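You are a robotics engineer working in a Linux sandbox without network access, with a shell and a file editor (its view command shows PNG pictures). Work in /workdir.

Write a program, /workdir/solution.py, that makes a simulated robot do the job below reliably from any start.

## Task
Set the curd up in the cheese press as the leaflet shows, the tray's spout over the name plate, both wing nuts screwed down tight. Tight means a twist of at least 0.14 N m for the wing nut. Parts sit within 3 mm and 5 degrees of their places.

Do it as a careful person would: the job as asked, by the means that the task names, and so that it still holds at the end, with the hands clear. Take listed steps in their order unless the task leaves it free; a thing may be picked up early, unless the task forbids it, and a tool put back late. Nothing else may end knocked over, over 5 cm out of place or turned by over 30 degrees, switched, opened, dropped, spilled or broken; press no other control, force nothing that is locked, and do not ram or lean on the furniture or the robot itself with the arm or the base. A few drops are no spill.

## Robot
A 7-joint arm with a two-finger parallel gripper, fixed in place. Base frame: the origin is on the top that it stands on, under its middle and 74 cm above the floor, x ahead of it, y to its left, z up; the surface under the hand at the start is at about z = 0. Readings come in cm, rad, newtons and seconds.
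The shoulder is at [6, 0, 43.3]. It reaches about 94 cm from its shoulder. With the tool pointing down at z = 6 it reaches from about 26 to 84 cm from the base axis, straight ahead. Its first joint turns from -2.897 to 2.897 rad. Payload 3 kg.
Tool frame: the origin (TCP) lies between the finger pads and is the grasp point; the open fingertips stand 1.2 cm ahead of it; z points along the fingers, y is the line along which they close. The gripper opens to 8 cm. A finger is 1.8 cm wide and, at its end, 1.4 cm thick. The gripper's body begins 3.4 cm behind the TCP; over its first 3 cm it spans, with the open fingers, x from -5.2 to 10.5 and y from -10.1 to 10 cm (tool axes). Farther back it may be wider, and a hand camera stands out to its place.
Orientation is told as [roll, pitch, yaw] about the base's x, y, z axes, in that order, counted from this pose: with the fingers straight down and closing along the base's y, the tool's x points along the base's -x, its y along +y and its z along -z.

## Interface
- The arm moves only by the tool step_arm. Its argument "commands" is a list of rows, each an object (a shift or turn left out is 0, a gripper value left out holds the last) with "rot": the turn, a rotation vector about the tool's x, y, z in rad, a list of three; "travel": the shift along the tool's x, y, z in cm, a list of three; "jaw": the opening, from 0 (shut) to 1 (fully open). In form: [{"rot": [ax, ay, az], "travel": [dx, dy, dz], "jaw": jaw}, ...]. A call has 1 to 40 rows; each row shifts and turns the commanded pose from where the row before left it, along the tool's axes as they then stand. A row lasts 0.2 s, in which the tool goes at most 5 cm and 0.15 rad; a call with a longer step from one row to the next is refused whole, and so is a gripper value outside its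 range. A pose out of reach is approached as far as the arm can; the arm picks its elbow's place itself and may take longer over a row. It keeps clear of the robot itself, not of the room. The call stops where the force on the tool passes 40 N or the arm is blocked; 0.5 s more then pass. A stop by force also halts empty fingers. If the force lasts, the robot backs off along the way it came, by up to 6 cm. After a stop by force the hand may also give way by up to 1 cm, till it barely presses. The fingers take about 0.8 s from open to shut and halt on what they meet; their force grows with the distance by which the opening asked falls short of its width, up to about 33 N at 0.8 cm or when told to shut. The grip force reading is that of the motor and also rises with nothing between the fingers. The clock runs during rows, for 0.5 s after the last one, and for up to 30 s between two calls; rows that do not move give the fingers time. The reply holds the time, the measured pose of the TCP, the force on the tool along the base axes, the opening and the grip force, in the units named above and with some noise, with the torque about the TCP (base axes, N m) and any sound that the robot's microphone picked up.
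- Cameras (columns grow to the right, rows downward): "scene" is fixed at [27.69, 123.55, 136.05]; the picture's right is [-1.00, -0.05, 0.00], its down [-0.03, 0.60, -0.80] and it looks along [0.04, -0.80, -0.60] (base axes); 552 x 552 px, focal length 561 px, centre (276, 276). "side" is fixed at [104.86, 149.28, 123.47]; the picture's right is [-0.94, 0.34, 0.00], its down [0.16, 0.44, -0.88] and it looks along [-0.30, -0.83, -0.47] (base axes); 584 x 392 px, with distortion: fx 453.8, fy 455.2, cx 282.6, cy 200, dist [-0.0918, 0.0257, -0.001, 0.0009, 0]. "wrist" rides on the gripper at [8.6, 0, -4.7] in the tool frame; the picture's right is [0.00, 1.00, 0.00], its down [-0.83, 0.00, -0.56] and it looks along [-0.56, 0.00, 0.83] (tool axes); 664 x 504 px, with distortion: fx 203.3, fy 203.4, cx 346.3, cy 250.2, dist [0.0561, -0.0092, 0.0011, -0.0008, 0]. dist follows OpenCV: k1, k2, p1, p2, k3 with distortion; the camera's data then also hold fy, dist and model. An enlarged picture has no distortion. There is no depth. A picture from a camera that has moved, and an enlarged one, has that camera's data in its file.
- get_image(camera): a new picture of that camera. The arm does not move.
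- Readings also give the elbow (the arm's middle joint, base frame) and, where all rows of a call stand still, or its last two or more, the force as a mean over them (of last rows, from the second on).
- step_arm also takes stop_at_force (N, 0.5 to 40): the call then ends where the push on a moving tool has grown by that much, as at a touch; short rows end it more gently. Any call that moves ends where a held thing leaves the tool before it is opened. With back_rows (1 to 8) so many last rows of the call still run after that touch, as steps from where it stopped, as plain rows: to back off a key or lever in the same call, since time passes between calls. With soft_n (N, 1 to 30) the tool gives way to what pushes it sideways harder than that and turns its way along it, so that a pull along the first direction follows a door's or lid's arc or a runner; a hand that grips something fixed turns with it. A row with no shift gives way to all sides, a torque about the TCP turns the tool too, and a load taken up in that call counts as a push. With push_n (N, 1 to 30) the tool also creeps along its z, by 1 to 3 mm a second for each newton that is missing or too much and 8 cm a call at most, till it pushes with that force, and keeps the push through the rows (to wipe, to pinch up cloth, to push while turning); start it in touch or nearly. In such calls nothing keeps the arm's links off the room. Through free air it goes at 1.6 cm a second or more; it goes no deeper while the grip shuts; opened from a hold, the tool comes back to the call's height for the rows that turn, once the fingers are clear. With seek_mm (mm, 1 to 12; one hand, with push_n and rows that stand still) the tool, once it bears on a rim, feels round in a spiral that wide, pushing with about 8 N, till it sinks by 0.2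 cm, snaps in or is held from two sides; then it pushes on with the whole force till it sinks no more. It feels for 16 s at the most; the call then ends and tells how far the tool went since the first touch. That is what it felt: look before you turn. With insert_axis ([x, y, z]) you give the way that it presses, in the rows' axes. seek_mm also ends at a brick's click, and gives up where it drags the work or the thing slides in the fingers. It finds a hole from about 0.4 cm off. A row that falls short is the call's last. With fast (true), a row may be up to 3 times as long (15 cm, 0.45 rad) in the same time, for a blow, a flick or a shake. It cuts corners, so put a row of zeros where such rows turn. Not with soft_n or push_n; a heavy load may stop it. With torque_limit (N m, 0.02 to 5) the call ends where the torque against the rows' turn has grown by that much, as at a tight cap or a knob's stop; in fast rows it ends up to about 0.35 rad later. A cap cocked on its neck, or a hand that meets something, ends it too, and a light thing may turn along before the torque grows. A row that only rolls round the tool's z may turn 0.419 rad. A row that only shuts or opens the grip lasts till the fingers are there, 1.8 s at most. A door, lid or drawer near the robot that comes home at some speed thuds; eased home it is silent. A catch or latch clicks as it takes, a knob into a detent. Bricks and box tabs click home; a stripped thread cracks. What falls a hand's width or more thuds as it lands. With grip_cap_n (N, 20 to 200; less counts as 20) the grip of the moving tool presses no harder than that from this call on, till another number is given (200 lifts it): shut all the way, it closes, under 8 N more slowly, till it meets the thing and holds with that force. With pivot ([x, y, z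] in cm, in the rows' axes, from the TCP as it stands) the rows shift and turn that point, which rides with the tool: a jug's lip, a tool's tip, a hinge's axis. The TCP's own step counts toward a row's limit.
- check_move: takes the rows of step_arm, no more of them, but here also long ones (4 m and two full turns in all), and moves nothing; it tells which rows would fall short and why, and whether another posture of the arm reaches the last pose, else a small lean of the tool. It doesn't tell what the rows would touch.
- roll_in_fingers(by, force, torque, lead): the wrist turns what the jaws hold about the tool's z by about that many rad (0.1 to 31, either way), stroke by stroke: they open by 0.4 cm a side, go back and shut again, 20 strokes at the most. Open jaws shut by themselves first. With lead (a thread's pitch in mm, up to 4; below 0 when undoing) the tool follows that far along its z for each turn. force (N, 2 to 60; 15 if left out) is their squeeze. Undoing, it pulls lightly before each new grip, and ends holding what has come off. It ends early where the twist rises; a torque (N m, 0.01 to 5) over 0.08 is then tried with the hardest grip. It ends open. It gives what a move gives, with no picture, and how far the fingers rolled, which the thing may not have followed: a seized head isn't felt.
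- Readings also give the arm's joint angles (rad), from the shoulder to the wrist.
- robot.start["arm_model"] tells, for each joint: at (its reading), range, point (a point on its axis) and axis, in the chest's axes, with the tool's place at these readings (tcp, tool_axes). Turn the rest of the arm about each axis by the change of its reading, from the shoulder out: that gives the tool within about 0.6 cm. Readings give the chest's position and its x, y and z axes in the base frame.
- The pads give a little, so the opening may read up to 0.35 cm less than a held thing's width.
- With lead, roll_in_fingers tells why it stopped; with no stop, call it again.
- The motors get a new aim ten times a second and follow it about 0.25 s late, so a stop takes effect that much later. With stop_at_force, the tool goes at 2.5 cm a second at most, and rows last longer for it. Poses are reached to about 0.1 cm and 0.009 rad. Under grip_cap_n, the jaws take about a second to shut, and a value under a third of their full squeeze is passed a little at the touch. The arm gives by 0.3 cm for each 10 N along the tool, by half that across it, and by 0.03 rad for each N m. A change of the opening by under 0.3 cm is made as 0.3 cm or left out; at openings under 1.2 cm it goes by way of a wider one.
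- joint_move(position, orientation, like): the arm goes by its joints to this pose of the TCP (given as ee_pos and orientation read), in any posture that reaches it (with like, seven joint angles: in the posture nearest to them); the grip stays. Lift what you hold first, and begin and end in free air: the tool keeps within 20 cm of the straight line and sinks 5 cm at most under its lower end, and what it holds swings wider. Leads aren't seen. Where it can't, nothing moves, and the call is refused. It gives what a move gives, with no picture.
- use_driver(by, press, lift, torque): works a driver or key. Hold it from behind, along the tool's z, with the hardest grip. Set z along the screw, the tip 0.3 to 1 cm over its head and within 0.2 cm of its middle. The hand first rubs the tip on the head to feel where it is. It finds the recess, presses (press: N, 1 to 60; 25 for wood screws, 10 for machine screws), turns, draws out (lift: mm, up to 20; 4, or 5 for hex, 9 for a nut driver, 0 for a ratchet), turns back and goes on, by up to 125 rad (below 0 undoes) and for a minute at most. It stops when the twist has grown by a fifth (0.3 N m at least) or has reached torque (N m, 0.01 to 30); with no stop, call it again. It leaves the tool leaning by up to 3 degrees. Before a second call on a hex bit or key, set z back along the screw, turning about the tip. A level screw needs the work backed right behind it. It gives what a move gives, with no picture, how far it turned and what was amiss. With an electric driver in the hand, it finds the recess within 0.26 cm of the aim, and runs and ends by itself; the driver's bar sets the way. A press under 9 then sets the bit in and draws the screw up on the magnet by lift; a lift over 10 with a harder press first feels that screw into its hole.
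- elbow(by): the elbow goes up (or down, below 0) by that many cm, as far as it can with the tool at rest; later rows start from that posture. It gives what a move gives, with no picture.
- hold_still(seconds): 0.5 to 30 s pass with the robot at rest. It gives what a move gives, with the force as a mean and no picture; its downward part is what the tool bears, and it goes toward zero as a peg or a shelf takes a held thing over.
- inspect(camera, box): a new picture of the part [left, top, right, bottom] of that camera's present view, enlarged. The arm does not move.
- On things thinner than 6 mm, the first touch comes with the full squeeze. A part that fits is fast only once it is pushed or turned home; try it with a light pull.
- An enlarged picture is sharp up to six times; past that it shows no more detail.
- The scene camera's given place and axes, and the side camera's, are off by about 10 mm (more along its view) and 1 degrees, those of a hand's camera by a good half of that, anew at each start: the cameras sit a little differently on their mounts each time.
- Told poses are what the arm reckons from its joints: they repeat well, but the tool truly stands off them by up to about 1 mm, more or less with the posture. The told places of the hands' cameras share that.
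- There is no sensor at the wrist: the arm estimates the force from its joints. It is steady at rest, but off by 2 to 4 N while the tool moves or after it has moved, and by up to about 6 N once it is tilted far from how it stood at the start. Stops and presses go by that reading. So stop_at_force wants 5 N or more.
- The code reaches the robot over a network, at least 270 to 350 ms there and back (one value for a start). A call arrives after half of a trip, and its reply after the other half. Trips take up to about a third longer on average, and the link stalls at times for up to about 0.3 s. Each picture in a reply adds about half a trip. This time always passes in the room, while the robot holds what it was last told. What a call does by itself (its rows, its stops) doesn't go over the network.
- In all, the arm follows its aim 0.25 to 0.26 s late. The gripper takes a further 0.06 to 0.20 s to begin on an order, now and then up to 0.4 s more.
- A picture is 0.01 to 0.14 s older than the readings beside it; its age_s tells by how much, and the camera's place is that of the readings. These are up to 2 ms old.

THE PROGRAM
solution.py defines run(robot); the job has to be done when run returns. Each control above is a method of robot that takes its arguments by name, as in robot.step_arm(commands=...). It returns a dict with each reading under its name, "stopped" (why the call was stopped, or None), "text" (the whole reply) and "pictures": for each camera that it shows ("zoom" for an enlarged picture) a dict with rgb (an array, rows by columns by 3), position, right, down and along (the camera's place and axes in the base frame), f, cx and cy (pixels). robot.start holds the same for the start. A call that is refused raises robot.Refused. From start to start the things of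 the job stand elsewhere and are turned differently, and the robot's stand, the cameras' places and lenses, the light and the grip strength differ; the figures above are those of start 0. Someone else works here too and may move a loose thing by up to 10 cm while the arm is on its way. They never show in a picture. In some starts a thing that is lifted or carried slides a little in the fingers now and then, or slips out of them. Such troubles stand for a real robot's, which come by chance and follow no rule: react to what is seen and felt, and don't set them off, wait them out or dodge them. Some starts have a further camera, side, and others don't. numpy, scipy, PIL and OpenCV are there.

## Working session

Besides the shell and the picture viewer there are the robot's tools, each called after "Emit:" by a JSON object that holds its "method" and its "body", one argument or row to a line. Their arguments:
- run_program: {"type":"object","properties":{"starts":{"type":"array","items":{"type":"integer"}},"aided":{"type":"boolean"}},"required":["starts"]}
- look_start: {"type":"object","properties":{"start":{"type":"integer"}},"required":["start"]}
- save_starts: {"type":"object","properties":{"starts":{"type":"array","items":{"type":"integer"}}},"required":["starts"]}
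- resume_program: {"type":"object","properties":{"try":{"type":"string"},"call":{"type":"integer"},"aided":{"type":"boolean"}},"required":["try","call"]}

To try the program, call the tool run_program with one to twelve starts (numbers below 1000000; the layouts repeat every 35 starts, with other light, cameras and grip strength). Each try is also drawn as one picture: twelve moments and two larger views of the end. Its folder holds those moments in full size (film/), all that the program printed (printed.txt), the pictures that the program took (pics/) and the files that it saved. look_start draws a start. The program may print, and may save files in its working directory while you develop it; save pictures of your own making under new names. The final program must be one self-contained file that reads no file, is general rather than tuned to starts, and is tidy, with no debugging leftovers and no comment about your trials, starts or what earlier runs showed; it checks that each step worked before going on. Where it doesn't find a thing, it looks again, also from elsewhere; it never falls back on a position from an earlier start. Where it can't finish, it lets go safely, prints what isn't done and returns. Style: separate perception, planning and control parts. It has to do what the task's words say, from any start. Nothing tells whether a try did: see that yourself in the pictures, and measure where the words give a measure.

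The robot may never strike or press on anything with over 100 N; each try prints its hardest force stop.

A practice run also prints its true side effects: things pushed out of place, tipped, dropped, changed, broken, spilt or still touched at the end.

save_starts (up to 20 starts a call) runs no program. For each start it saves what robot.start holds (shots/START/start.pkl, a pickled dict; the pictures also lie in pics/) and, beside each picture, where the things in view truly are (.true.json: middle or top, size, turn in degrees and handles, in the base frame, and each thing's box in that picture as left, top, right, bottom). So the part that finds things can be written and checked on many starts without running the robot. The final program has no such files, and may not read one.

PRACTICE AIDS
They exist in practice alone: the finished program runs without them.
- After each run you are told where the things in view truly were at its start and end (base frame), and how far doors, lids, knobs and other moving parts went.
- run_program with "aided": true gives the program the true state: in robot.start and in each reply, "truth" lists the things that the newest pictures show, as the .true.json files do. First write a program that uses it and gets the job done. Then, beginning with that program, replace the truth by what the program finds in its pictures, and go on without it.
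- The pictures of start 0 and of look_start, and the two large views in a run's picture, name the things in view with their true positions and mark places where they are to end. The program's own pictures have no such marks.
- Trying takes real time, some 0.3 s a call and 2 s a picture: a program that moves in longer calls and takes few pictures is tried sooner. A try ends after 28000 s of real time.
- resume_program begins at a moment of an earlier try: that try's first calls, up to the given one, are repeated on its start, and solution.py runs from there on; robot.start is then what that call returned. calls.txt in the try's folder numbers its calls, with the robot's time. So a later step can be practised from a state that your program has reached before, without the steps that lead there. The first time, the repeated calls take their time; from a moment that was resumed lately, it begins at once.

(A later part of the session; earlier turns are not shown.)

Emit:
{"method": "run_program", "body": {
  "starts": [119,125,113,128,8,10,11,14,18,19,21,22]
}}

```text
start 119: the program ran to its end; ended at 1580 s after 811 calls; force stops 0; side effects: none; picture: runs/048_start119/film.png
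truly, at the start (base frame, cm): whey tray middle [40.8, 36.5, 2.3], turned -90.0 degrees; drained curd middle [43.2, 47.5, 3.6], turned 41.0 degrees; cheese mould middle [18.6, 34.3, 4.5], turned -96.0 degrees; follower disc middle [20.1, 52.1, 2.4], turned 81.0 degrees; pressure block middle [43.1, -11.4, 2.6], turned -52.0 degrees; press crossbar middle [17.7, 17.3, 1.9], turned -74.0 degrees; press spring middle [44.6, 3.9, 2.6], turned -57.0 degrees; thick washer middle [35.0, -0.5, 2.3], turned -90.0 degrees; press spring middle [29.7, -0.3, 2.6], turned -127.0 degrees; thick washer middle [35.0, -7.5, 2.3], turned -90.0 degrees; wing nut middle [33.7, -13.0, 2.1], turned -65.0 degrees; cheese press leaflet middle [64.2, 43.1, 13.3], turned -91.0 degrees; cheese press bed middle [34.0, 16.5, 9.7], turned -90.0 degrees; grey dairy board middle [32.0, 16.5, 1.3], turned -90.0 degrees
truly, at the end (base frame, cm): whey tray middle [32.8, 16.5, 4.8], turned -90.0 degrees; drained curd middle [33.9, 16.5, 6.5], turned -54.0 degrees; cheese mould middle [33.9, 16.5, 7.4], turned -110.0 degrees; follower disc middle [34.0, 16.4, 10.5], turned -142.0 degrees; pressure block middle [34.1, 16.3, 11.3], turned -109.0 degrees; press crossbar middle [34.0, 16.4, 13.4], turned -90.0 degrees; press spring middle [34.0, 24.9, 15.5], turned -43.0 degrees; thick washer middle [34.0, 8.0, 17.1], turned 15.0 degrees; thick washer middle [34.0, 25.0, 17.1], turned -90.0 degrees; wing nut middle [34.0, 8.0, 19.3], turned 145.0 degrees; wing nut middle [34.0, 25.0, 18.8], turned -167.0 degrees; cheese press bed middle [34.0, 16.5, 9.7], turned -90.0 degrees; grey dairy board middle [32.0, 16.5, 1.3], turned -90.0 degrees; yellow t-shirt middle [60.8, 0.5, 3.2], its own corners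 (two of the hem, then the upper outer ends) [[54.7, 0.2, 0.2], [60.1, 0.7, 0.1], [64.2, -9.6, 0.1], [55.8, 8.3, 0.1]], the middle of its top edge [69.1, -0.4, 0.3], 19% lying open

start 125: the program ran to its end; ended at 1408 s after 748 calls; force stops 0; side effects: none; picture: runs/048_start125/film.png
truly, at the start (base frame, cm): whey tray middle [40.8, 36.5, 2.3], turned -90.0 degrees; drained curd middle [26.3, 35.3, 3.6], turned 52.0 degrees; cheese mould middle [14.8, 33.1, 4.3], turned -112.0 degrees; follower disc middle [16.5, 52.9, 2.2], turned -66.0 degrees; pressure block middle [44.7, -15.9, 2.6], turned -12.0 degrees; press crossbar middle [20.5, 16.5, 1.9], turned -90.0 degrees; press spring middle [44.9, 4.5, 2.6], turned -173.0 degrees; thick washer middle [35.0, -0.5, 2.3], turned -90.0 degrees; press spring middle [44.9, -0.7, 2.6], turned -48.0 degrees; thick washer middle [35.0, -7.5, 2.3], turned -90.0 degrees; wing nut middle [15.5, 19.1, 1.2], turned 82.0 degrees; yellow t-shirt middle [60.8, 0.5, 3.2], its own corners (two of the hem, then the upper outer ends) [[54.7, 0.2, 0.2], [60.1, 0.7, 0.1], [64.2, -9.6, 0.1], [55.8, 8.3, 0.1]], the middle of its top edge [69.1, -0.4, 0.3], 19% lying open; cheese press bed middle [34.0, 16.5, 9.7], turned -90.0 degrees; grey dairy board middle [32.0, 16.5, 1.3], turned -90.0 degrees; cheese press leaflet middle [62.8, 34.4, 13.3], turned -87.0 degrees
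truly, at the end (base frame, cm): whey tray middle [32.8, 16.5, 4.8], turned -90.0 degrees; drained curd middle [34.1, 16.4, 6.5], turned -144.0 degrees; cheese mould middle [34.0, 16.5, 7.4], turned 158.0 degrees; follower disc middle [33.9, 16.4, 10.5], turned 68.0 degrees; pressure block middle [33.9, 16.3, 11.3], turned 72.0 degrees; press crossbar middle [33.9, 16.5, 13.4], turned -90.0 degrees; press spring middle [34.1, 8.0, 15.5], turned 174.0 degrees; thick washer middle [34.0, 8.0, 17.1], turned 14.0 degrees; press spring middle [33.9, 25.0, 15.5], turned 23.0 degrees; thick washer middle [34.0, 25.0, 17.1], turned 140.0 degrees; wing nut middle [34.0, 8.0, 19.3], turned -52.0 degrees; wing nut middle [34.0, 25.0, 18.8], turned -160.0 degrees; cheese press bed middle [34.0, 16.5, 9.7], turned -90.0 degrees; grey dairy board middle [32.0, 16.5, 1.3], turned -90.0 degrees; yellow t-shirt middle [60.8, 0.5, 3.2], its own corners (two of the hem, then the upper outer ends) [[54.7, 0.2, 0.2], [60.1, 0.7, 0.1], [64.2, -9.6, 0.1], [55.8, 8.3, 0.1]], the middle of its top edge [69.1, -0.4, 0.3], 19% lying open; cheese press leaflet middle [62.8, 34.4, 13.3], turned -87.0 degrees

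start 113: the program ran to its end; ended at 1488 s after 738 calls; force stops 0; side effects: none; picture: runs/048_start113/film.png
truly, at the start (base frame, cm): whey tray middle [40.8, 56.5, 2.3], turned -90.0 degrees; drained curd middle [32.5, 69.7, 3.6], turned -80.0 degrees; cheese mould middle [26.7, 54.3, 4.5], turned -169.0 degrees; follower disc middle [16.6, 70.4, 2.8], turned 2.0 degrees; pressure block middle [42.5, 3.5, 2.6], turned 82.0 degrees; press crossbar middle [16.4, 53.3, 1.9], turned 94.0 degrees; press spring middle [31.4, 16.1, 2.6], turned -164.0 degrees; thick washer middle [35.0, 19.5, 2.3], turned -90.0 degrees; press spring middle [46.6, 35.8, 2.6], turned -44.0 degrees; thick washer middle [35.0, 12.5, 2.3], turned -90.0 degrees; wing nut middle [15.0, 33.2, 1.2], turned -159.0 degrees; wing nut middle [25.9, 6.4, 2.1], turned -87.0 degrees; yellow t-shirt middle [60.8, 20.5, 3.2], its own corners (two of the hem, then the upper outer ends) [[54.7, 20.2, 0.2], [60.1, 20.7, 0.1], [64.2, 10.4, 0.1], [55.8, 28.3, 0.1]], the middle of its top edge [69.1, 19.6, 0.3], 19% lying open; cheese press bed middle [34.0, 36.5, 9.7], turned -90.0 degrees; grey dairy board middle [32.0, 36.5, 1.3], turned -90.0 degrees; folded green t-shirt middle [59.5, -12.0, 3.1], turned 91.0 degrees
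truly, at the end (base frame, cm): whey tray middle [32.8, 36.5, 4.8], turned -90.0 degrees; drained curd middle [34.0, 36.5, 6.5], turned -18.0 degrees; cheese mould middle [33.9, 36.6, 7.4], turned -156.0 degrees; follower disc middle [34.0, 36.6, 10.5], turned -176.0 degrees; pressure block middle [34.0, 36.6, 11.3], turned -118.0 degrees; press crossbar middle [34.0, 36.6, 13.4], turned 90.0 degrees; press spring middle [34.0, 28.0, 15.5], turned -166.0 degrees; thick washer middle [33.9, 28.0, 17.1], turned -113.0 degrees; press spring middle [34.1, 45.1, 15.5], turned 14.0 degrees; thick washer middle [34.0, 44.9, 17.1], turned -97.0 degrees; wing nut middle [34.0, 28.0, 18.5], turned 47.0 degrees; wing nut middle [34.0, 45.0, 18.5], turned 90.0 degrees; cheese press bed middle [34.0, 36.5, 9.7], turned -90.0 degrees; grey dairy board middle [32.0, 36.5, 1.3], turned -90.0 degrees; cheese press leaflet middle [61.4, 61.1, 13.3], turned -95.0 degrees

start 128: the program ran to its end; ended at 1435 s after 727 calls; force stops 0; side effects: none; picture: runs/048_start128/film.png
truly, at the start (base frame, cm): whey tray middle [40.8, 61.5, 2.3], turned -90.0 degrees; drained curd middle [40.7, 71.2, 3.6], turned -177.0 degrees; cheese mould middle [23.5, 59.5, 4.5], turned -90.0 degrees; follower disc middle [21.5, 74.7, 2.8], turned 166.0 degrees; pressure block middle [51.2, 16.1, 1.8], turned -90.0 degrees; press crossbar middle [13.1, 51.1, 0.7], turned -95.0 degrees; press spring middle [46.2, 42.2, 2.6], turned 136.0 degrees; thick washer middle [35.0, 24.5, 2.3], turned -90.0 degrees; press spring middle [45.6, 35.7, 2.6], turned 78.0 degrees; thick washer middle [35.0, 17.5, 2.3], turned -90.0 degrees; wing nut middle [21.6, 38.2, 2.1], turned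 16.0 degrees; wing nut middle [25.5, 15.5, 2.3], turned -90.0 degrees; cheese press bed middle [34.0, 41.5, 9.7], turned -90.0 degrees; grey dairy board middle [32.0, 41.5, 1.3], turned -90.0 degrees
truly, at the end (base frame, cm): whey tray middle [32.9, 41.5, 4.8], turned -90.0 degrees; drained curd middle [34.0, 41.5, 6.5], turned 37.0 degrees; cheese mould middle [34.0, 41.6, 7.4], turned 10.0 degrees; follower disc middle [34.0, 41.7, 10.5], turned -122.0 degrees; pressure block middle [34.1, 41.7, 11.3], turned 88.0 degrees; press crossbar middle [34.1, 41.5, 13.4], turned -90.0 degrees; press spring middle [34.1, 33.0, 15.5], turned -139.0 degrees; thick washer middle [34.0, 50.0, 17.1], turned -102.0 degrees; press spring middle [34.1, 49.9, 15.5], turned 157.0 degrees; thick washer middle [34.0, 33.0, 17.1], turned -118.0 degrees; wing nut middle [34.0, 50.0, 18.5], turned 3.0 degrees; wing nut middle [34.0, 33.0, 18.5], turned 98.0 degrees; cheese press bed middle [34.0, 41.5, 9.7], turned -90.0 degrees; grey dairy board middle [32.0, 41.5, 1.3], turned -90.0 degrees; cheese press leaflet middle [60.2, 57.8, 13.3], turned -88.0 degrees

start 8: the program ran to its end; ended at 1461 s after 749 calls; force stops 0; side effects: none; picture: runs/048_start8/film.png
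truly, at the start (base frame, cm): whey tray middle [40.8, 56.5, 2.3], turned -90.0 degrees; drained curd middle [32.5, 69.7, 3.6], turned -80.0 degrees; cheese mould middle [26.7, 54.3, 4.5], turned -169.0 degrees; follower disc middle [16.6, 70.4, 2.8], turned 2.0 degrees; pressure block middle [42.5, 3.5, 2.6], turned 82.0 degrees; press crossbar middle [16.4, 53.3, 1.9], turned 94.0 degrees; press spring middle [31.4, 16.1, 2.6], turned -164.0 degrees; thick washer middle [35.0, 19.5, 2.3], turned -90.0 degrees; press spring middle [46.6, 35.8, 2.6], turned -44.0 degrees; thick washer middle [35.0, 12.5, 2.3], turned -90.0 degrees; wing nut middle [15.0, 33.2, 1.2], turned -159.0 degrees; wing nut middle [25.9, 6.4, 2.1], turned -87.0 degrees; cheese press bed middle [34.0, 36.5, 9.7], turned -90.0 degrees; grey dairy board middle [32.0, 36.5, 1.3], turned -90.0 degrees
truly, at the end (base frame, cm): whey tray middle [32.8, 36.5, 4.8], turned -90.0 degrees; drained curd middle [34.0, 36.5, 6.5], turned 67.0 degrees; cheese mould middle [34.0, 36.6, 7.4], turned -117.0 degrees; follower disc middle [34.0, 36.5, 10.5], turned -22.0 degrees; pressure block middle [34.0, 36.5, 11.3], turned -151.0 degrees; press crossbar middle [34.0, 36.5, 13.4], turned -90.0 degrees; press spring middle [34.0, 45.1, 15.5], turned -143.0 degrees; thick washer middle [34.0, 28.0, 17.1], turned 32.0 degrees; press spring middle [33.9, 28.1, 15.5], turned 97.0 degrees; thick washer middle [34.0, 45.0, 17.1], turned -168.0 degrees; wing nut middle [34.0, 28.0, 18.5], turned 30.0 degrees; wing nut middle [34.0, 45.0, 18.5], turned -171.0 degrees; cheese press bed middle [34.0, 36.5, 9.7], turned -90.0 degrees; grey dairy board middle [32.0, 36.5, 1.3], turned -90.0 degrees; cheese press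 leaflet middle [61.4, 61.1, 13.3], turned -95.0 degrees

start 10: the program ran to its end; ended at 1598 s after 790 calls; force stops 0; side effects: none; picture: runs/048_start10/film.png
truly, at the start (base frame, cm): whey tray middle [40.8, 56.5, 2.3], turned -90.0 degrees; drained curd middle [36.5, 68.3, 3.6], turned 78.0 degrees; cheese mould middle [27.9, 58.7, 4.5], turned 71.0 degrees; follower disc middle [25.9, 74.0, 1.6], turned 132.0 degrees; pressure block middle [47.1, 10.0, 2.6], turned 57.0 degrees; press crossbar middle [20.5, 34.4, 1.9], turned 68.0 degrees; press spring middle [39.9, 14.5, 2.6], turned 108.0 degrees; thick washer middle [35.0, 19.5, 2.3], turned -90.0 degrees; thick washer middle [35.0, 12.5, 2.3], turned -90.0 degrees; wing nut middle [24.1, 47.4, 2.1], turned -166.0 degrees; wing nut middle [27.0, 1.7, 1.0], turned -134.0 degrees
truly, at the end (base frame, cm): whey tray middle [32.9, 36.5, 4.8], turned -90.0 degrees; drained curd middle [34.1, 36.5, 6.5], turned -7.0 degrees; cheese mould middle [34.1, 36.5, 7.4], turned -7.0 degrees; follower disc middle [34.0, 36.4, 10.5], turned -63.0 degrees; pressure block middle [34.1, 36.5, 11.3], turned -138.0 degrees; press crossbar middle [34.1, 36.5, 13.4], turned 90.0 degrees; press spring middle [34.1, 44.9, 15.5], turned 179.0 degrees; thick washer middle [34.0, 27.9, 17.1], turned -74.0 degrees; press spring middle [34.0, 27.9, 15.5], turned -125.0 degrees; thick washer middle [34.0, 45.0, 17.1], turned 179.0 degrees; wing nut middle [34.0, 45.0, 18.5], turned 89.0 degrees; wing nut middle [34.0, 28.0, 18.5], turned -75.0 degrees; cheese press bed middle [34.0, 36.5, 9.7], turned -90.0 degrees; grey dairy board middle [32.0, 36.5, 1.3], turned -90.0 degrees; cheese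 press leaflet middle [60.4, 54.3, 13.3], turned -93.0 degrees

start 11: the program ran to its end; ended at 757 s after 432 calls; force stops 0; side effects: none; picture: runs/048_start11/film.png
truly, at the start (base frame, cm): whey tray middle [35.8, 61.5, 2.3], turned -90.0 degrees; drained curd middle [25.5, 71.0, 3.6], turned -90.0 degrees; cheese mould middle [35.2, 74.7, 4.5], turned -14.0 degrees; follower disc middle [7.5, 69.3, 1.6], turned -86.0 degrees; pressure block middle [41.7, 11.3, 2.6], turned -137.0 degrees; press crossbar middle [13.8, 44.0, 1.9], turned 72.0 degrees; press spring middle [45.0, 52.3, 1.4], turned -62.0 degrees; thick washer middle [30.0, 24.5, 2.3], turned -90.0 degrees; press spring middle [34.7, 22.2, 2.6], turned 116.0 degrees; thick washer middle [30.0, 17.5, 2.3], turned -90.0 degrees; wing nut middle [28.7, 8.3, 2.1], turned -8.0 degrees; wing nut middle [22.1, 10.4, 2.1], turned -63.0 degrees; yellow t-shirt middle [55.8, 25.5, 3.2], its own corners (two of the hem, then the upper outer ends) [[49.7, 25.2, 0.2], [55.1, 25.8, 0.1], [59.2, 15.4, 0.1], [50.8, 33.3, 0.1]], the middle of its top edge [64.1, 24.6, 0.3], 19% lying open; cheese press bed middle [29.0, 41.5, 9.7], turned -90.0 degrees; grey dairy board middle [27.0, 41.5, 1.3], turned -90.0 degrees
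truly, at the end (base frame, cm): whey tray middle [27.8, 41.5, 4.8], turned -90.0 degrees; drained curd middle [29.0, 41.5, 6.5], turned -108.0 degrees; cheese mould middle [28.9, 41.4, 7.4], turned 152.0 degrees; follower disc middle [28.9, 41.5, 10.5], turned -57.0 degrees; pressure block middle [28.9, 41.6, 11.2], turned -98.0 degrees; press crossbar middle [28.9, 41.6, 13.3], turned 90.0 degrees; press spring middle [29.0, 33.1, 15.4], turned 173.0 degrees; thick washer middle [30.0, 24.5, 2.3], turned -90.0 degrees; press spring middle [28.9, 50.1, 15.5], turned -89.0 degrees; thick washer middle [35.9, 12.3, 1.5], turned -96.0 degrees; wing nut middle [28.9, 8.2, 2.0], turned -8.0 degrees; wing nut middle [22.2, 10.1, 2.0], turned -63.0 degrees; yellow t-shirt middle [55.8, 25.5, 3.2], its own corners (two of the hem, then the upper outer ends) [[49.7, 25.2, 0.2], [55.1, 25.8, 0.1], [59.2, 15.4, 0.1], [50.8, 33.3, 0.1]], the middle of its top edge [64.1, 24.6, 0.3], 19% lying open; folded green t-shirt middle [54.5, -7.0, 3.1], turned 91.0 degrees; folded blue t-shirt middle [53.5, -7.4, 1.0], turned 89.0 degrees; cheese press bed middle [29.0, 41.5, 9.7], turned -90.0 degrees

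start 14: the program ran to its end; ended at 1433 s after 753 calls; force stops 0; side effects: none; picture: runs/048_start14/film.png
truly, at the start (base frame, cm): whey tray middle [40.8, 36.5, 2.3], turned -90.0 degrees; drained curd middle [43.2, 47.5, 3.6], turned 41.0 degrees; cheese mould middle [18.6, 34.3, 4.5], turned -96.0 degrees; follower disc middle [20.1, 52.1, 2.4], turned 81.0 degrees; pressure block middle [43.1, -11.4, 2.6], turned -52.0 degrees; press crossbar middle [17.7, 17.3, 1.9], turned -74.0 degrees; press spring middle [44.6, 3.9, 2.6], turned -57.0 degrees; thick washer middle [35.0, -0.5, 2.3], turned -90.0 degrees; press spring middle [29.7, -0.3, 2.6], turned -127.0 degrees; thick washer middle [35.0, -7.5, 2.3], turned -90.0 degrees; wing nut middle [33.7, -13.0, 2.1], turned -65.0 degrees; wing nut middle [27.0, -16.9, 2.1], turned -148.0 degrees; cheese press bed middle [34.0, 16.5, 9.7], turned -90.0 degrees; cheese press leaflet middle [64.2, 43.1, 13.3], turned -91.0 degrees; grey dairy board middle [32.0, 16.5, 1.3], turned -90.0 degrees
truly, at the end (base frame, cm): whey tray middle [32.8, 16.5, 4.8], turned -89.0 degrees; drained curd middle [34.0, 16.6, 6.5], turned 90.0 degrees; cheese mould middle [34.1, 16.6, 7.4], turned -30.0 degrees; follower disc middle [34.1, 16.7, 10.5], turned -111.0 degrees; pressure block middle [34.1, 16.7, 11.3], turned 9.0 degrees; press crossbar middle [33.9, 16.5, 13.4], turned 90.0 degrees; press spring middle [34.1, 8.0, 15.5], turned -74.0 degrees; thick washer middle [34.0, 8.0, 17.1], turned 14.0 degrees; press spring middle [34.0, 25.0, 15.5], turned -22.0 degrees; thick washer middle [34.0, 24.9, 17.1], turned 30.0 degrees; wing nut middle [34.0, 8.0, 19.3], turned -52.0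 degrees; wing nut middle [34.0, 25.0, 18.7], turned -159.0 degrees; cheese press bed middle [34.0, 16.5, 9.7], turned -90.0 degrees; grey dairy board middle [32.0, 16.5, 1.3], turned -90.0 degrees; yellow t-shirt middle [60.8, 0.5, 3.2], its own corners (two of the hem, then the upper outer ends) [[54.7, 0.2, 0.2], [60.1, 0.7, 0.1], [64.2, -9.6, 0.1], [55.8, 8.3, 0.1]], the middle of its top edge [69.1, -0.4, 0.3], 19% lying open

start 18: the program ran to its end; ended at 1542 s after 767 calls; force stops 0; side effects: none; picture: runs/048_start18/film.png
truly, at the start (base frame, cm): whey tray middle [65.5, 20.0, 2.3], turned -143.0 degrees; drained curd middle [72.1, 33.7, 3.6], turned -2.0 degrees; cheese mould middle [51.0, 35.4, 4.5], turned -86.0 degrees; follower disc middle [60.4, 46.9, 2.4], turned 157.0 degrees; pressure block middle [39.5, -20.4, 2.6], turned -52.0 degrees; press crossbar middle [36.8, 25.3, 0.7], turned 45.0 degrees; press spring middle [67.5, 9.0, 2.6], turned 93.0 degrees; thick washer middle [38.5, -3.9, 2.3], turned -135.0 degrees; press spring middle [60.8, -3.9, 0.8], turned 42.0 degrees; thick washer middle [33.6, -8.8, 2.3], turned -135.0 degrees; wing nut middle [31.3, -14.0, 2.1], turned 60.0 degrees; wing nut middle [25.5, -3.5, 2.3], turned -135.0 degrees; cheese press bed middle [49.8, 8.8, 9.7], turned -135.0 degrees; grey dairy board middle [48.4, 10.3, 1.3], turned -135.0 degrees; yellow t-shirt middle [57.5, -21.4, 3.2], its own corners (two of the hem, then the upper outer ends) [[53.0, -17.3, 0.2], [57.2, -20.7, 0.1], [52.8, -30.9, 0.1], [59.4, -12.4, 0.1]], the middle of its top edge [62.7, -28.0, 0.3], 19% lying open
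truly, at the end (base frame, cm): whey tray middle [49.1, 9.7, 4.8], turned -135.0 degrees; drained curd middle [49.8, 8.9, 6.5], turned -21.0 degrees; cheese mould middle [49.8, 8.7, 7.4], turned 15.0 degrees; follower disc middle [49.8, 8.8, 10.5], turned -149.0 degrees; pressure block middle [49.8, 8.8, 11.3], turned 177.0 degrees; press crossbar middle [49.9, 8.9, 13.4], turned -135.0 degrees; press spring middle [55.8, 14.8, 15.5], turned 140.0 degrees; thick washer middle [43.8, 2.8, 17.1], turned 3.0 degrees; press spring middle [43.9, 2.8, 15.5], turned 157.0 degrees; thick washer middle [55.9, 14.8, 17.1], turned -117.0 degrees; wing nut middle [43.8, 2.8, 18.5], turned 139.0 degrees; wing nut middle [55.9, 14.9, 18.5], turned 134.0 degrees; cheese press bed middle [49.8, 8.8, 9.7], turned -135.0 degrees; grey dairy board middle [48.4, 10.3, 1.3], turned -135.0 degrees; cheese press leaflet middle [89.7, 5.3, 13.3], turned -135.0 degrees

start 19: the program ran to its end; ended at 1428 s after 719 calls; force stops 0; side effects: none; picture: runs/048_start19/film.png
truly, at the start (base frame, cm): whey tray middle [40.8, 61.5, 2.3], turned -90.0 degrees; drained curd middle [30.5, 71.0, 3.6], turned -90.0 degrees; cheese mould middle [25.5, 61.8, 4.5], turned 1.0 degrees; follower disc middle [18.6, 72.3, 2.8], turned 5.0 degrees; pressure block middle [47.8, 16.7, 2.6], turned 158.0 degrees; press crossbar middle [15.0, 41.7, 1.7], turned -67.0 degrees; press spring middle [45.3, 29.0, 2.6], turned -36.0 degrees; thick washer middle [35.0, 24.5, 2.3], turned -90.0 degrees; press spring middle [50.4, 37.2, 0.8], turned 90.0 degrees; thick washer middle [35.0, 17.5, 2.3], turned -90.0 degrees; wing nut middle [23.9, 53.8, 2.1], turned 167.0 degrees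; wing nut middle [26.4, 6.5, 1.0], turned 75.0 degrees; cheese press bed middle [34.0, 41.5, 9.7], turned -90.0 degrees; grey dairy board middle [32.0, 41.5, 1.3], turned -90.0 degrees
truly, at the end (base frame, cm): whey tray middle [32.9, 41.5, 4.8], turned -90.0 degrees; drained curd middle [34.0, 41.6, 6.5], turned -126.0 degrees; cheese mould middle [34.1, 41.5, 7.4], turned -31.0 degrees; follower disc middle [34.1, 41.5, 10.5], turned 72.0 degrees; pressure block middle [34.1, 41.5, 11.3], turned 97.0 degrees; press crossbar middle [34.0, 41.6, 13.4], turned -90.0 degrees; press spring middle [34.1, 50.0, 15.5], turned -34.0 degrees; thick washer middle [34.0, 32.9, 17.1], turned -115.0 degrees; press spring middle [34.0, 33.0, 15.5], turned 10.0 degrees; thick washer middle [34.0, 49.9, 17.1], turned -54.0 degrees; wing nut middle [34.0, 50.0, 18.5], turned 1.0 degrees; wing nut middle [34.0, 33.0, 18.5], turned 15.0 degrees; cheese press bed middle [34.0, 41.5, 9.7], turned -90.0 degrees; grey dairy board middle [32.0, 41.5, 1.3], turned -90.0 degrees; cheese press leaflet middle [62.9, 64.8, 13.3], turned -85.0 degrees

start 21: the program ran to its end; ended at 1699 s after 853 calls; force stops 0; side effects: none; picture: runs/048_start21/film.png
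truly, at the start (base frame, cm): whey tray middle [35.8, 61.5, 2.3], turned -90.0 degrees; drained curd middle [35.8, 74.5, 3.6], turned 78.0 degrees; cheese mould middle [17.5, 62.9, 4.5], turned -176.0 degrees; follower disc middle [18.6, 76.4, 2.6], turned 174.0 degrees; pressure block middle [41.5, 19.2, 2.6], turned -157.0 degrees; press crossbar middle [10.7, 39.9, 1.9], turned -161.0 degrees; press spring middle [35.4, 23.1, 2.6], turned -52.0 degrees; thick washer middle [30.0, 24.5, 2.3], turned -90.0 degrees; press spring middle [44.9, 51.6, 1.4], turned -154.0 degrees; thick washer middle [30.0, 17.5, 2.3], turned -90.0 degrees; wing nut middle [14.2, 26.2, 2.0], turned -171.0 degrees; wing nut middle [20.5, 15.5, 2.3], turned -90.0 degrees; yellow t-shirt middle [55.8, 25.5, 3.2], its own corners (two of the hem, then the upper outer ends) [[49.7, 25.2, 0.2], [55.1, 25.7, 0.1], [59.2, 15.4, 0.1], [50.8, 33.3, 0.1]], the middle of its top edge [64.1, 24.6, 0.3], 19% lying open; folded green t-shirt middle [54.5, -7.0, 3.1], turned 91.0 degrees; folded blue t-shirt middle [53.5, -7.4, 1.0], turned 89.0 degrees; cheese press bed middle [29.0, 41.5, 9.7], turned -90.0 degrees
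truly, at the end (base frame, cm): whey tray middle [27.8, 41.5, 4.8], turned -90.0 degrees; drained curd middle [29.1, 41.4, 6.5], turned -115.0 degrees; cheese mould middle [29.0, 41.5, 7.4], turned -31.0 degrees; follower disc middle [29.0, 41.5, 10.5], turned -25.0 degrees; pressure block middle [29.0, 41.5, 11.3], turned -161.0 degrees; press crossbar middle [29.0, 41.4, 13.4], turned -90.0 degrees; press spring middle [29.0, 32.9, 15.5], turned -113.0 degrees; thick washer middle [29.0, 32.9, 17.1], turned -104.0 degrees; press spring middle [29.1, 49.9, 15.5], turned -158.0 degrees; thick washer middle [29.0, 49.9, 17.1], turned -116.0 degrees; wing nut middle [29.0, 33.0, 18.5], turned -168.0 degrees; wing nut middle [29.0, 50.0, 18.5], turned -4.0 degrees; cheese press bed middle [29.0, 41.5, 9.7], turned -90.0 degrees; grey dairy board middle [27.0, 41.5, 1.3], turned -90.0 degrees; cheese press leaflet middle [58.2, 66.1, 13.3], turned -87.0 degrees

start 22: the program ran to its end; ended at 1301 s after 659 calls; force stops 0; side effects: none; picture: runs/048_start22/film.png
truly, at the start (base frame, cm): whey tray middle [38.0, 66.5, 2.3], turned -178.0 degrees; drained curd middle [32.4, 79.2, 3.6], turned 21.0 degrees; cheese mould middle [23.5, 64.5, 4.5], turned -90.0 degrees; follower disc middle [17.3, 73.6, 2.8], turned 160.0 degrees; pressure block middle [43.0, 17.0, 2.6], turned -90.0 degrees; press crossbar middle [15.4, 37.9, 1.8], turned 14.0 degrees; press spring middle [50.3, 49.1, 0.8], turned -86.0 degrees; thick washer middle [35.0, 29.5, 2.3], turned -90.0 degrees; press spring middle [29.9, 27.6, 2.6], turned 167.0 degrees; thick washer middle [35.0, 22.5, 2.3], turned -90.0 degrees; wing nut middle [17.8, 53.2, 2.0],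 turned 175.0 degrees; wing nut middle [25.5, 20.5, 2.3], turned -90.0 degrees
truly, at the end (base frame, cm): whey tray middle [32.8, 46.5, 4.8], turned -91.0 degrees; drained curd middle [33.9, 46.6, 6.5], turned 171.0 degrees; cheese mould middle [34.0, 46.6, 7.4], turned -118.0 degrees; follower disc middle [34.0, 46.6, 10.5], turned -57.0 degrees; pressure block middle [34.0, 46.5, 11.3], turned 114.0 degrees; press crossbar middle [34.0, 46.5, 13.4], turned 90.0 degrees; press spring middle [34.0, 38.0, 15.5], turned -68.0 degrees; thick washer middle [34.0, 37.9, 17.1], turned -76.0 degrees; press spring middle [34.0, 55.0, 15.5], turned 67.0 degrees; thick washer middle [34.1, 55.0, 17.1], turned -90.0 degrees; wing nut middle [34.0, 55.0, 18.5], turned -134.0 degrees; wing nut middle [34.0, 38.0, 18.5], turned 15.0 degrees; cheese press bed middle [34.0, 46.5, 9.7], turned -90.0 degrees; grey dairy board middle [32.0, 46.5, 1.3], turned -90.0 degrees; cheese press leaflet middle [60.7, 77.0, 13.3], turned -94.0 degrees
```

```bash
cd /workdir; for s in 119 125 14; do echo == $s; grep -nE "STEP wing|Setback|Stopped|CRASH|REFUSED|REROUTE|UNLIKE" runs/048_start$s/log.txt | cut -c1-190 | head -24; done; echo == 11; tail -40 runs/048_start11/log.txt | cut -c1-190
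```

```text
== 119
46:[196|405]      UNLIKE [ 0.78 -0.02  0.    2.85  0.15  0.57 -2.96] [ 1.15 -0.02 -0.38  2.85  0.14  0.57 -2.94] [27.51, 21.98, 18.92]
96:[411|802] STEP wing nut -1  cpu 97
117:[552|1080] STEP wing nut 1  cpu 120
122:[572|1118]      UNLIKE [ 1.24  0.52  0.    1.92 -0.03  1.38 -3.17] [ 0.56  0.33  0.08  2.22  0.44  1.16 -1.86] [36.84, 31.81, 21.97]
125:[574|1125] Setback with the wing nut: the part has slipped from the fingers
146:[674|1332] Setback with the wing nut: the arm cannot get to a pose
149:[685|1354] Setback with the wing nut: the arm cannot get to a pose
152:[698|1384] Setback with the wing nut: the arm cannot get to a pose
155:[709|1403] Setback with the wing nut: the arm cannot get to a pose
158:[720|1421] Setback with the wing nut: the arm cannot get to a pose
161:[731|1440] Setback with the wing nut: the arm cannot get to a pose
164:[742|1462] Setback with the wing nut: the arm cannot get to a pose
167:[753|1480] Setback with the wing nut: the arm cannot get to a pose
170:[764|1499] Setback with the wing nut: the arm cannot get to a pose
173:[775|1518] Setback with the wing nut: the arm cannot get to a pose
176:[786|1536] Setback with the wing nut: the arm cannot get to a pose
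179:[797|1556] Setback with the wing nut: the arm cannot get to a pose
182:[808|1576] Setback with the wing nut: the arm cannot get to a pose
183:[808|1576] Stopped: the wing nut gave too many setbacks. Not done: tighten a wing nut, tighten a wing nut.
== 125
45:[193|394]      UNLIKE [ 1.09  0.01  0.    2.62 -0.14  0.92 -0.17] [ 0.65  0.02  0.44  2.62 -0.15  0.92 -0.16] [23.13, 29.89, 22.82]
83:[347|676]      UNLIKE [ 0.73 -0.02 -0.    2.81  0.    0.36  1.25] [ 0.36 -0.03  0.38  2.81  0.02  0.36  1.24] [33.97, 24.95, 21.33]
84:[348|681]      UNLIKE [ 0.73 -0.02 -0.    2.81  0.    0.36  1.25] [ 0.36 -0.03  0.38  2.81  0.02  0.36  1.24] [33.97, 24.94, 21.33]
97:[402|778] STEP wing nut -1  cpu 96
114:[511|990] STEP wing nut 1  cpu 111
132:[602|1155] Setback with the wing nut: the arm cannot get to a pose
135:[613|1175] Setback with the wing nut: the arm cannot get to a pose
138:[624|1199] Setback with the wing nut: the arm cannot get to a pose
141:[635|1217] Setback with the wing nut: the arm cannot get to a pose
144:[646|1239] Setback with the wing nut: the arm cannot get to a pose
147:[657|1257] Setback with the wing nut: the arm cannot get to a pose
150:[668|1275] Setback with the wing nut: the arm cannot get to a pose
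153:[679|1292] Setback with the wing nut: the arm cannot get to a pose
156:[690|1311] Setback with the wing nut: the arm cannot get to a pose
159:[701|1331] Setback with the wing nut: the arm cannot get to a pose
162:[712|1349] Setback with the wing nut: the arm cannot get to a pose
165:[723|1367] Setback with the wing nut: the arm cannot get to a pose
168:[734|1385] Setback with the wing nut: the arm cannot get to a pose
171:[745|1404] Setback with the wing nut: the arm cannot get to a pose
172:[745|1404] Stopped: the wing nut gave too many setbacks. Not done: tighten a wing nut, tighten a wing nut.
== 14
50:[198|405]      UNLIKE [ 0.98  0.02  0.    2.61 -0.    0.93  0.  ] [ 0.61  0.02  0.37  2.61 -0.01  0.93  0.01] [25.29, 28.6, 22.81]
97:[405|793] STEP wing nut -1  cpu 96
118:[542|1067] STEP wing nut 1  cpu 120
133:[605|1182] Setback with the wing nut: the arm cannot get to a pose
136:[616|1200] Setback with the wing nut: the arm cannot get to a pose
139:[627|1218] Setback with the wing nut: the arm cannot get to a pose
142:[638|1236] Setback with the wing nut: the arm cannot get to a pose
145:[649|1254] Setback with the wing nut: the arm cannot get to a pose
148:[660|1272] Setback with the wing nut: the arm cannot get to a pose
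151:[671|1290] Setback with the wing nut: the arm cannot get to a pose
154:[682|1308] Setback with the wing nut: the arm cannot get to a pose
157:[693|1326] Setback with the wing nut: the arm cannot get to a pose
160:[704|1344] Setback with the wing nut: the arm cannot get to a pose
163:[715|1364] Setback with the wing nut: the arm cannot get to a pose
166:[728|1392] Setback with the wing nut: the arm cannot get to a pose
169:[739|1410] Setback with the wing nut: the arm cannot get to a pose
172:[750|1429] Setback with the wing nut: the arm cannot get to a pose
173:[750|1429] Stopped: the wing nut gave too many setbacks. Not done: tighten a wing nut, tighten a wing nut.
== 11
[384|702]      REFUSED joint_move it found no way there; nothing moved [36.5 13.  34.6] [ 2.5   0.92 -1.86  2.73  0.59  1.1   1.7 ] [ 2.53  0.96 -1.97  2.68  0.53  1.21  1.68]
[387|706]    REROUTE at [36.19 12.82 30.58] [ 2.5   0.92 -1.86  2.73  0.59  1.1   1.7 ] to [29.09 50.05 21.36] [ 1.13  0.41 -0.    2.09  0.08  0.81 -2.86] miss 39.0
[388|706]      REFUSED joint_move it found no way there; nothing moved [36.2 12.8 38.9] [ 2.5   0.92 -1.86  2.73  0.59  1.1   1.7 ] [ 2.56  1.   -2.08  2.63  0.47  1.32  1.66]
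[389|706]      REFUSED joint_move it found no way there; nothing moved [36.5 13.  34.6] [ 2.5   0.92 -1.86  2.73  0.59  1.1   1.7 ] [ 2.53  0.96 -1.97  2.68  0.53  1.21  1.68]
[392|710]    REROUTE at [36.19 12.82 30.58] [ 2.5   0.92 -1.86  2.73  0.59  1.1   1.7 ] to [29.09 50.05 21.36] [ 1.13  0.41 -0.    2.09  0.08  0.81 -2.86] miss 39.0
[393|710]      REFUSED joint_move it found no way there; nothing moved [36.2 12.8 38.9] [ 2.5   0.92 -1.86  2.73  0.59  1.1   1.7 ] [ 2.56  1.   -2.08  2.63  0.47  1.32  1.66]
[394|710]      REFUSED joint_move it found no way there; nothing moved [36.5 13.  34.6] [ 2.5   0.92 -1.86  2.73  0.59  1.1   1.7 ] [ 2.53  0.96 -1.97  2.68  0.53  1.21  1.68]
[398|714]      REFUSED joint_move it found no way there; nothing moved [36.2 12.8 38.9] [ 2.5   0.92 -1.86  2.73  0.59  1.1   1.7 ] [ 2.56  1.   -2.08  2.63  0.47  1.32  1.66]
[399|714]      REFUSED joint_move it found no way there; nothing moved [36.5 13.  34.6] [ 2.5   0.92 -1.86  2.73  0.59  1.1   1.7 ] [ 2.53  0.96 -1.97  2.68  0.53  1.21  1.68]
[402|718]    REROUTE at [36.19 12.82 30.58] [ 2.5   0.92 -1.86  2.73  0.59  1.1   1.7 ] to [29.11 50.02 21.36] [ 1.12  0.4  -0.    2.1   0.14  0.79 -2.66] miss 39.0
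[403|718]      REFUSED joint_move it found no way there; nothing moved [36.2 12.8 38.9] [ 2.5   0.92 -1.86  2.73  0.59  1.1   1.7 ] [ 2.56  1.   -2.08  2.63  0.47  1.32  1.66]
[404|718]      REFUSED joint_move it found no way there; nothing moved [36.5 13.  34.6] [ 2.5   0.92 -1.86  2.73  0.59  1.1   1.7 ] [ 2.53  0.96 -1.97  2.68  0.53  1.21  1.68]
[407|722]    REROUTE at [36.19 12.82 30.58] [ 2.5   0.92 -1.86  2.73  0.59  1.1   1.7 ] to [29.11 50.02 21.36] [ 1.12  0.4  -0.    2.1   0.14  0.79 -2.66] miss 39.0
[408|722]      REFUSED joint_move it found no way there; nothing moved [36.2 12.8 38.9] [ 2.5   0.92 -1.86  2.73  0.59  1.1   1.7 ] [ 2.56  1.   -2.08  2.63  0.47  1.32  1.66]
[409|722]      REFUSED joint_move it found no way there; nothing moved [36.5 13.  34.6] [ 2.5   0.92 -1.86  2.73  0.59  1.1   1.7 ] [ 2.53  0.96 -1.97  2.68  0.53  1.21  1.68]
[413|726]      REFUSED joint_move it found no way there; nothing moved [36.2 12.8 38.9] [ 2.5   0.92 -1.86  2.73  0.59  1.1   1.7 ] [ 2.56  1.   -2.08  2.63  0.47  1.32  1.66]
[414|726]      REFUSED joint_move it found no way there; nothing moved [36.5 13.  34.6] [ 2.5   0.92 -1.86  2.73  0.59  1.1   1.7 ] [ 2.53  0.96 -1.97  2.68  0.53  1.21  1.68]
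[417|730]    REROUTE at [36.19 12.82 30.58] [ 2.5   0.92 -1.86  2.73  0.59  1.1   1.7 ] to [29.12 49.98 21.36] [ 1.11  0.39 -0.    2.13  0.2   0.75 -2.45] miss 38.9
[418|730]      REFUSED joint_move it found no way there; nothing moved [36.2 12.8 38.9] [ 2.5   0.92 -1.86  2.73  0.59  1.1   1.7 ] [ 2.56  1.   -2.08  2.63  0.47  1.32  1.66]
[419|730]      REFUSED joint_move it found no way there; nothing moved [36.5 13.  34.6] [ 2.5   0.92 -1.86  2.73  0.59  1.1   1.7 ] [ 2.53  0.96 -1.97  2.68  0.53  1.21  1.68]
[422|734]    REROUTE at [36.19 12.82 30.58] [ 2.5   0.92 -1.86  2.73  0.59  1.1   1.7 ] to [29.12 49.98 21.36] [ 1.11  0.39 -0.    2.13  0.2   0.75 -2.45] miss 38.9
[423|734]      REFUSED joint_move it found no way there; nothing moved [36.2 12.8 38.9] [ 2.5   0.92 -1.86  2.73  0.59  1.1   1.7 ] [ 2.56  1.   -2.08  2.63  0.47  1.32  1.66]
[424|734]      REFUSED joint_move it found no way there; nothing moved [36.5 13.  34.6] [ 2.5   0.92 -1.86  2.73  0.59  1.1   1.7 ] [ 2.53  0.96 -1.97  2.68  0.53  1.21  1.68]
[427|738] Setback with the washer: the washer does not go onto its seat
[427|738] Setback with the washer: no free pose was found for the hand
[427|738] Setback with the washer: no free pose was found for the hand
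[427|738] Setback with the washer: no free pose was found for the hand
[427|738] Setback with the washer: no free pose was found for the hand
[427|738] Setback with the washer: no free pose was found for the hand
[427|738] Setback with the washer: no free pose was found for the hand
[427|738] Setback with the washer: no free pose was found for the hand
[427|738] Setback with the washer: no free pose was found for the hand
[427|738] Setback with the washer: no free pose was found for the hand
[427|738] Setback with the washer: no free pose was found for the hand
[427|738] Setback with the washer: no free pose was found for the hand
[427|738] Setback with the washer: no free pose was found for the hand
[427|738] Setback with the washer: no free pose was found for the hand
[427|738] Stopped: the washer gave too many setbacks. Not done: seat a washer, seat a washer, seat a wing nut, seat a wing nut, tighten a wing nut, tighten a wing nut.
[429|752]      STOP row 23: the arm was blocked [35.95, 12.6, 5.39] [-0.3, 1.0, -0.5]
[432|757] END cpu 94
```

```bash
cd /workdir && sed -n 96,136p runs/048_start14/log.txt | cut -c1-200; echo; grep -n "" runs/048_start11/log.txt | sed -n 55,95p | cut -c1-230; ls runs/048_start11/state* runs/048_start14/state*
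```

```text
[405|793]   seat check washer: 0.86 off [-0.05  0.03 -0.01] tilt 0.1 ok
[405|793] STEP wing nut -1  cpu 96
[412|805]  exam wing nut at [33.29 -6.75  2.1 ] axis [-0.85 -0.53  0.  ] [0.78, 0.88]
[412|805]   plan seat=False 1.3+0.2 tilt 7>7 lean 90 grip [0.14 0.79 0.8 ] w 1.6 cpu 4
[424|836]   hand 0.92 d [-0.01 -0.08  0.07] rot [-1.   0.9  1.1] w 1.4
[435|862]   hand 0.90 d [ 0.01 -0.01  0.  ] rot [-0.4  0.2  0.1] w 1.39
[445|877]  exam wing nut at [-24.55  -4.88   2.01] axis [-0.49 -0.87 -0.  ] [0.88, 0.87]
[445|877]   plan seat=False 2.5+0.4 tilt 45>39 lean 6 grip [0.2  0.65 1.6 ] w 4.1 cpu 2
[456|899]   hand 0.92 d [ 0.01 -0.01 -0.03] rot [-0.4 -0.7  0.2] w 3.94
[460|907]   hand 0.94 d [-0.01  0.    0.01] rot [0.2 0.1 0.2] w 3.94
[470|923]  exam wing nut at [-28.01 -12.01   2.25] axis [-0.  0.  1.] [0.84, 0.79]
[470|923]   plan seat=True 0.9+0.2 tilt 0>0 lean 0 grip [0.  0.  1.4] w 1.6 cpu 0
[482|942]   hand 0.78 d [0.01 0.01 0.01] rot [-0.2  0.2  0.1] w 1.61
[487|949]   hand 0.77 d [ 0.  0. -0.] rot [-0.1  0.1 -0.1] w 1.61
[487|949]   seat shift [0.04 0.03 0.  ]
[489|955]      STOP row 7: F [34.01, 25.02, 19.61] [-1.0, 1.1, -1.4]
[489|955]   lower True [-0.03 -0.01  0.13] drop 0.0 F [-1.   1.1 -1.4]
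[491|960]      STOP row 4: F [33.98, 24.97, 19.57] [-2.0, -0.3, 1.4]
[491|960]   thread True -0.04 [-2.  -0.3  1.4] [-0.03 -0.09  0.15]
[500|976]   nut -1 z 18.12 d [ 0.03  0.04 -0.04] dyaw -1 sup 0.89 q [ 0.45  0.03  0.27  2.8  -0.04  0.32 -2.59]
[521|1024]   nut -1 z 17.86 d [-0.02 -0.01  0.02] dyaw -1 sup 0.79 q [ 0.27  0.04  0.44  2.81 -0.05  0.3  -2.58]
[540|1063]   nut -1 z 17.61 d [-0.03  0.02 -0.  ] dyaw -0 sup 0.81 q [ 0.22  0.05  0.49  2.8  -0.07  0.3  -2.57]
[542|1067] STEP wing nut 1  cpu 120
[547|1076]  exam wing nut at [29.29 -0.36  2.06] axis [ 0.42 -0.91 -0.01] [0.88, 0.93]
[547|1076]   plan seat=False 2.4+0.4 tilt 45>39 lean 6 grip [0.17 0.55 1.56] w 4.1 cpu 2
[557|1098]      STOP row 5: F [33.19, -12.88, 2.73] [-1.3, -1.8, 1.0]
[561|1103]   hand 0.93 d [-0.08 -0.01  0.07] rot [-0.1 -1.   0.3] w 3.94
[568|1117]   hand 0.93 d [-0.  0.  0.] rot [0.1 0.3 0.3] w 3.94
[578|1133]  exam wing nut at [-28.   -11.93   2.25] axis [-0.  0.  1.] [0.83, 0.73]
[578|1133]   plan seat=True 1.2+2.0 tilt 10>10 lean 0 grip [0.15 0.   1.54] w 1.6 cpu 1
[589|1153]   hand 0.79 d [ 0.09  0.   -0.03] rot [-0.  -0.1 -0.3] w 1.6
[594|1161]   hand 0.82 d [ 0. -0.  0.] rot [0.  0.2 0.3] w 1.6
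[594|1161]   seat shift [-0.02 -0.08  0.  ]
[600|1172]      STOP row 7: F [34.07, 8.1, 19.74] [-0.5, -0.1, 1.5]
[600|1172]   lower True [-0.02 -0.02  0.18] drop 0.0 F [-0.5 -0.1  1.5]
[602|1177]      STOP row 2: F [34.1, 7.86, 19.71] [-2.5, 3.4, 2.3]
[602|1177]   thread True -0.03 [-2.5  3.4  2.3] [-0.08  0.01  0.11]
[605|1182] Setback with the wing nut: the arm cannot get to a pose
[611|1190] press [33.97 16.48 -0.03] -89.88 0.68
[615|1194]   seat check wing nut: 0.76 off [ 0.03 -0.02 -0.05] tilt 0.1 ok
[616|1200] Setback with the wing nut: the arm cannot get to a pose

55:[249|486]   hand 0.59 d [ 0.   -0.02  0.4 ] rot [ 0.3 -0.3 -0.3] w 2.32
56:[249|486]   seat shift [-0.02  0.05  0.  ]
57:[251|488]   hand 0.56 d [-0.    0.   -0.01] rot [ 0. -0.  0.] w 2.32
58:[251|488]   seat shift [0.02 0.02 0.  ]
59:[259|500]   hand 0.59 d [-0.    0.01 -0.  ] rot [-0.1 -0.1 -0.1] w 2.32
60:[261|503]   hand 0.56 d [-0.01  0.   -0.  ] rot [-0.1 -0.  -0. ] w 2.32
61:[262|511]   lower True [ 0.04 -0.04 -0.16] drop 0.0 F [ 0.6 -0.6  0.5]
62:[268|520]   seat check crossbar: 0.70 off [ 0.01  0.02 -0.06] tilt 0.8 ok
63:[268|520] STEP spring -1  cpu 75
64:[272|528]  exam spring at [19.27  5.64  2.61] axis [0. 0. 1.] [0.79, 0.72]
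65:[272|528]   plan seat=True 0.1+0.2 tilt 0>0 lean 0 grip [0.  0.  2.2] w 1.6 cpu 0
66:[283|544]   hand 0.68 d [0. 0. 0.] rot [0. 0. 0.] w 1.52
67:[288|555]   hand 0.71 d [0. 0. 0.] rot [0. 0. 0.] w 1.52
68:[288|555]   seat shift [-0.03  0.04  0.  ]
69:[294|571]   lower True [ 0.05 -0.   -0.01] drop 0.0 F [-2.2 -0.4 -0.4]
70:[302|582]   seat check spring: 0.94 off [ 0.02  0.02 -0.17] tilt 0.1 ok
71:[302|582] STEP spring 1  cpu 80
72:[308|592]  exam spring at [-10.8   16.06   1.43] axis [0. 0. 1.] [0.67, 0.75]
73:[308|592]   plan seat=True 1.8+0.2 tilt 30>30 lean 0 grip [0.15 0.   2.16] w 1.6 cpu 1
74:[320|611]   hand 0.71 d [0. 0. 0.] rot [0. 0. 0.] w 1.52
75:[325|618]   hand 0.68 d [0. 0. 0.] rot [0. 0. 0.] w 1.52
76:[325|618]   seat shift [-0.04  0.02  0.  ]
77:[331|634]   lower True [-0.05  0.01 -0.09] drop 0.0 F [-1.3  0.8  0.3]
78:[338|644]   seat check spring: 0.93 off [-0.03  0.11 -0.22] tilt 0.4 ok
79:[338|644] STEP washer -1  cpu 87
80:[344|656]  exam washer at [23.97  0.94  2.23] axis [0. 0. 1.] [0.84, 0.84]
81:[344|656]   plan seat=True 0.7+0.5 tilt 10>10 lean 0 grip [-0.11  0.    0.89] w 2.4 cpu 1
82:[357|680]   hand 0.91 d [-0.03 -0.01  0.02] rot [-0.1  0.2  0. ] w 2.28
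83:[360|685]      REFUSED joint_move it found no way there; nothing moved [30.1 17.4 41.9] [ 2.09  0.79 -1.33  2.76  0.71  0.77  1.68] [ 2.83  1.13 -2.28  2.7   0.59  1.45  1.63]
84:[361|685]      REFUSED joint_move it found no way there; nothing moved [36.1 12.6 29.6] [ 2.09  0.79 -1.33  2.76  0.71  0.77  1.68] [ 2.46  0.96 -1.8   2.73  0.65  1.11  1.66]
85:[363|687]      REFUSED joint_move it found no way there; nothing moved [36.1 12.6 29.6] [ 2.27  0.89 -1.57  2.74  0.69  0.95  1.66] [ 2.46  0.96 -1.8   2.73  0.65  1.11  1.66]
86:[365|688]      REFUSED joint_move it found no way there; nothing moved [36.1 12.6 29.6] [ 2.37  0.93 -1.68  2.73  0.67  1.04  1.66] [ 2.46  0.96 -1.8   2.73  0.65  1.11  1.66]
87:[367|690]      REFUSED joint_move it found no way there; nothing moved [30.1 17.4 41.9] [ 2.48  0.91 -1.82  2.74  0.6   1.08  1.7 ] [ 2.83  1.13 -2.28  2.7   0.59  1.45  1.63]
88:[368|690]      REFUSED joint_move it found no way there; nothing moved [34.  15.2 35.9] [ 2.48  0.91 -1.82  2.74  0.6   1.08  1.7 ] [ 2.65  1.05 -2.04  2.71  0.62  1.28  1.65]
89:[369|690]      REFUSED joint_move it found no way there; nothing moved [35.3 13.9 32.7] [ 2.48  0.91 -1.82  2.74  0.6   1.08  1.7 ] [ 2.55  1.01 -1.92  2.72  0.64  1.2   1.65]
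90:[372|694]    REROUTE at [36.18 12.81 29.9 ] [ 2.49  0.91 -1.83  2.73  0.61  1.09  1.7 ] to [29.06 50.07 21.36] [ 1.14  0.42 -0.    2.08  0.02  0.83 -3.07] miss 38.9
91:[373|694]      REFUSED joint_move it found no way there; nothing moved [36.2 12.8 38.9] [ 2.49  0.91 -1.83  2.73  0.61  1.09  1.7 ] [ 2.56  1.   -2.08  2.63  0.47  1.32  1.66]
92:[374|694]      REFUSED joint_move it found no way there; nothing moved [36.5 13.  34.2] [ 2.49  0.91 -1.83  2.73  0.61  1.09  1.7 ] [ 2.52  0.96 -1.96  2.68  0.54  1.2   1.68]
93:[377|698]    REROUTE at [36.19 12.83 30.58] [ 2.5   0.92 -1.86  2.73  0.59  1.1   1.7 ] to [29.06 50.07 21.36] [ 1.14  0.42 -0.    2.08  0.02  0.83 -3.07] miss 39.0
94:[378|698]      REFUSED joint_move it found no way there; nothing moved [36.2 12.8 38.9] [ 2.5   0.92 -1.86  2.73  0.59  1.1   1.7 ] [ 2.56  1.   -2.08  2.63  0.47  1.32  1.66]
95:[379|698]      REFUSED joint_move it found no way there; nothing moved [36.5 13.  34.6] [ 2.5   0.92 -1.86  2.73  0.59  1.1   1.7 ] [ 2.53  0.96 -1.97  2.68  0.53  1.21  1.68]
runs/048_start11/state_133.pkl
runs/048_start11/state_167.pkl
runs/048_start11/state_200.pkl
runs/048_start11/state_230.pkl
runs/048_start11/state_25.pkl
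runs/048_start11/state_268.pkl
runs/048_start11/state_302.pkl
runs/048_start11/state_338.pkl
runs/048_start11/state_55.pkl
runs/048_start14/state_103.pkl
runs/048_start14/state_132.pkl
runs/048_start14/state_165.pkl
runs/048_start14/state_196.pkl
runs/048_start14/state_258.pkl
runs/048_start14/state_27.pkl
runs/048_start14/state_299.pkl
runs/048_start14/state_334.pkl
runs/048_start14/state_367.pkl
runs/048_start14/state_405.pkl
runs/048_start14/state_542.pkl
runs/048_start14/state_59.pkl
```

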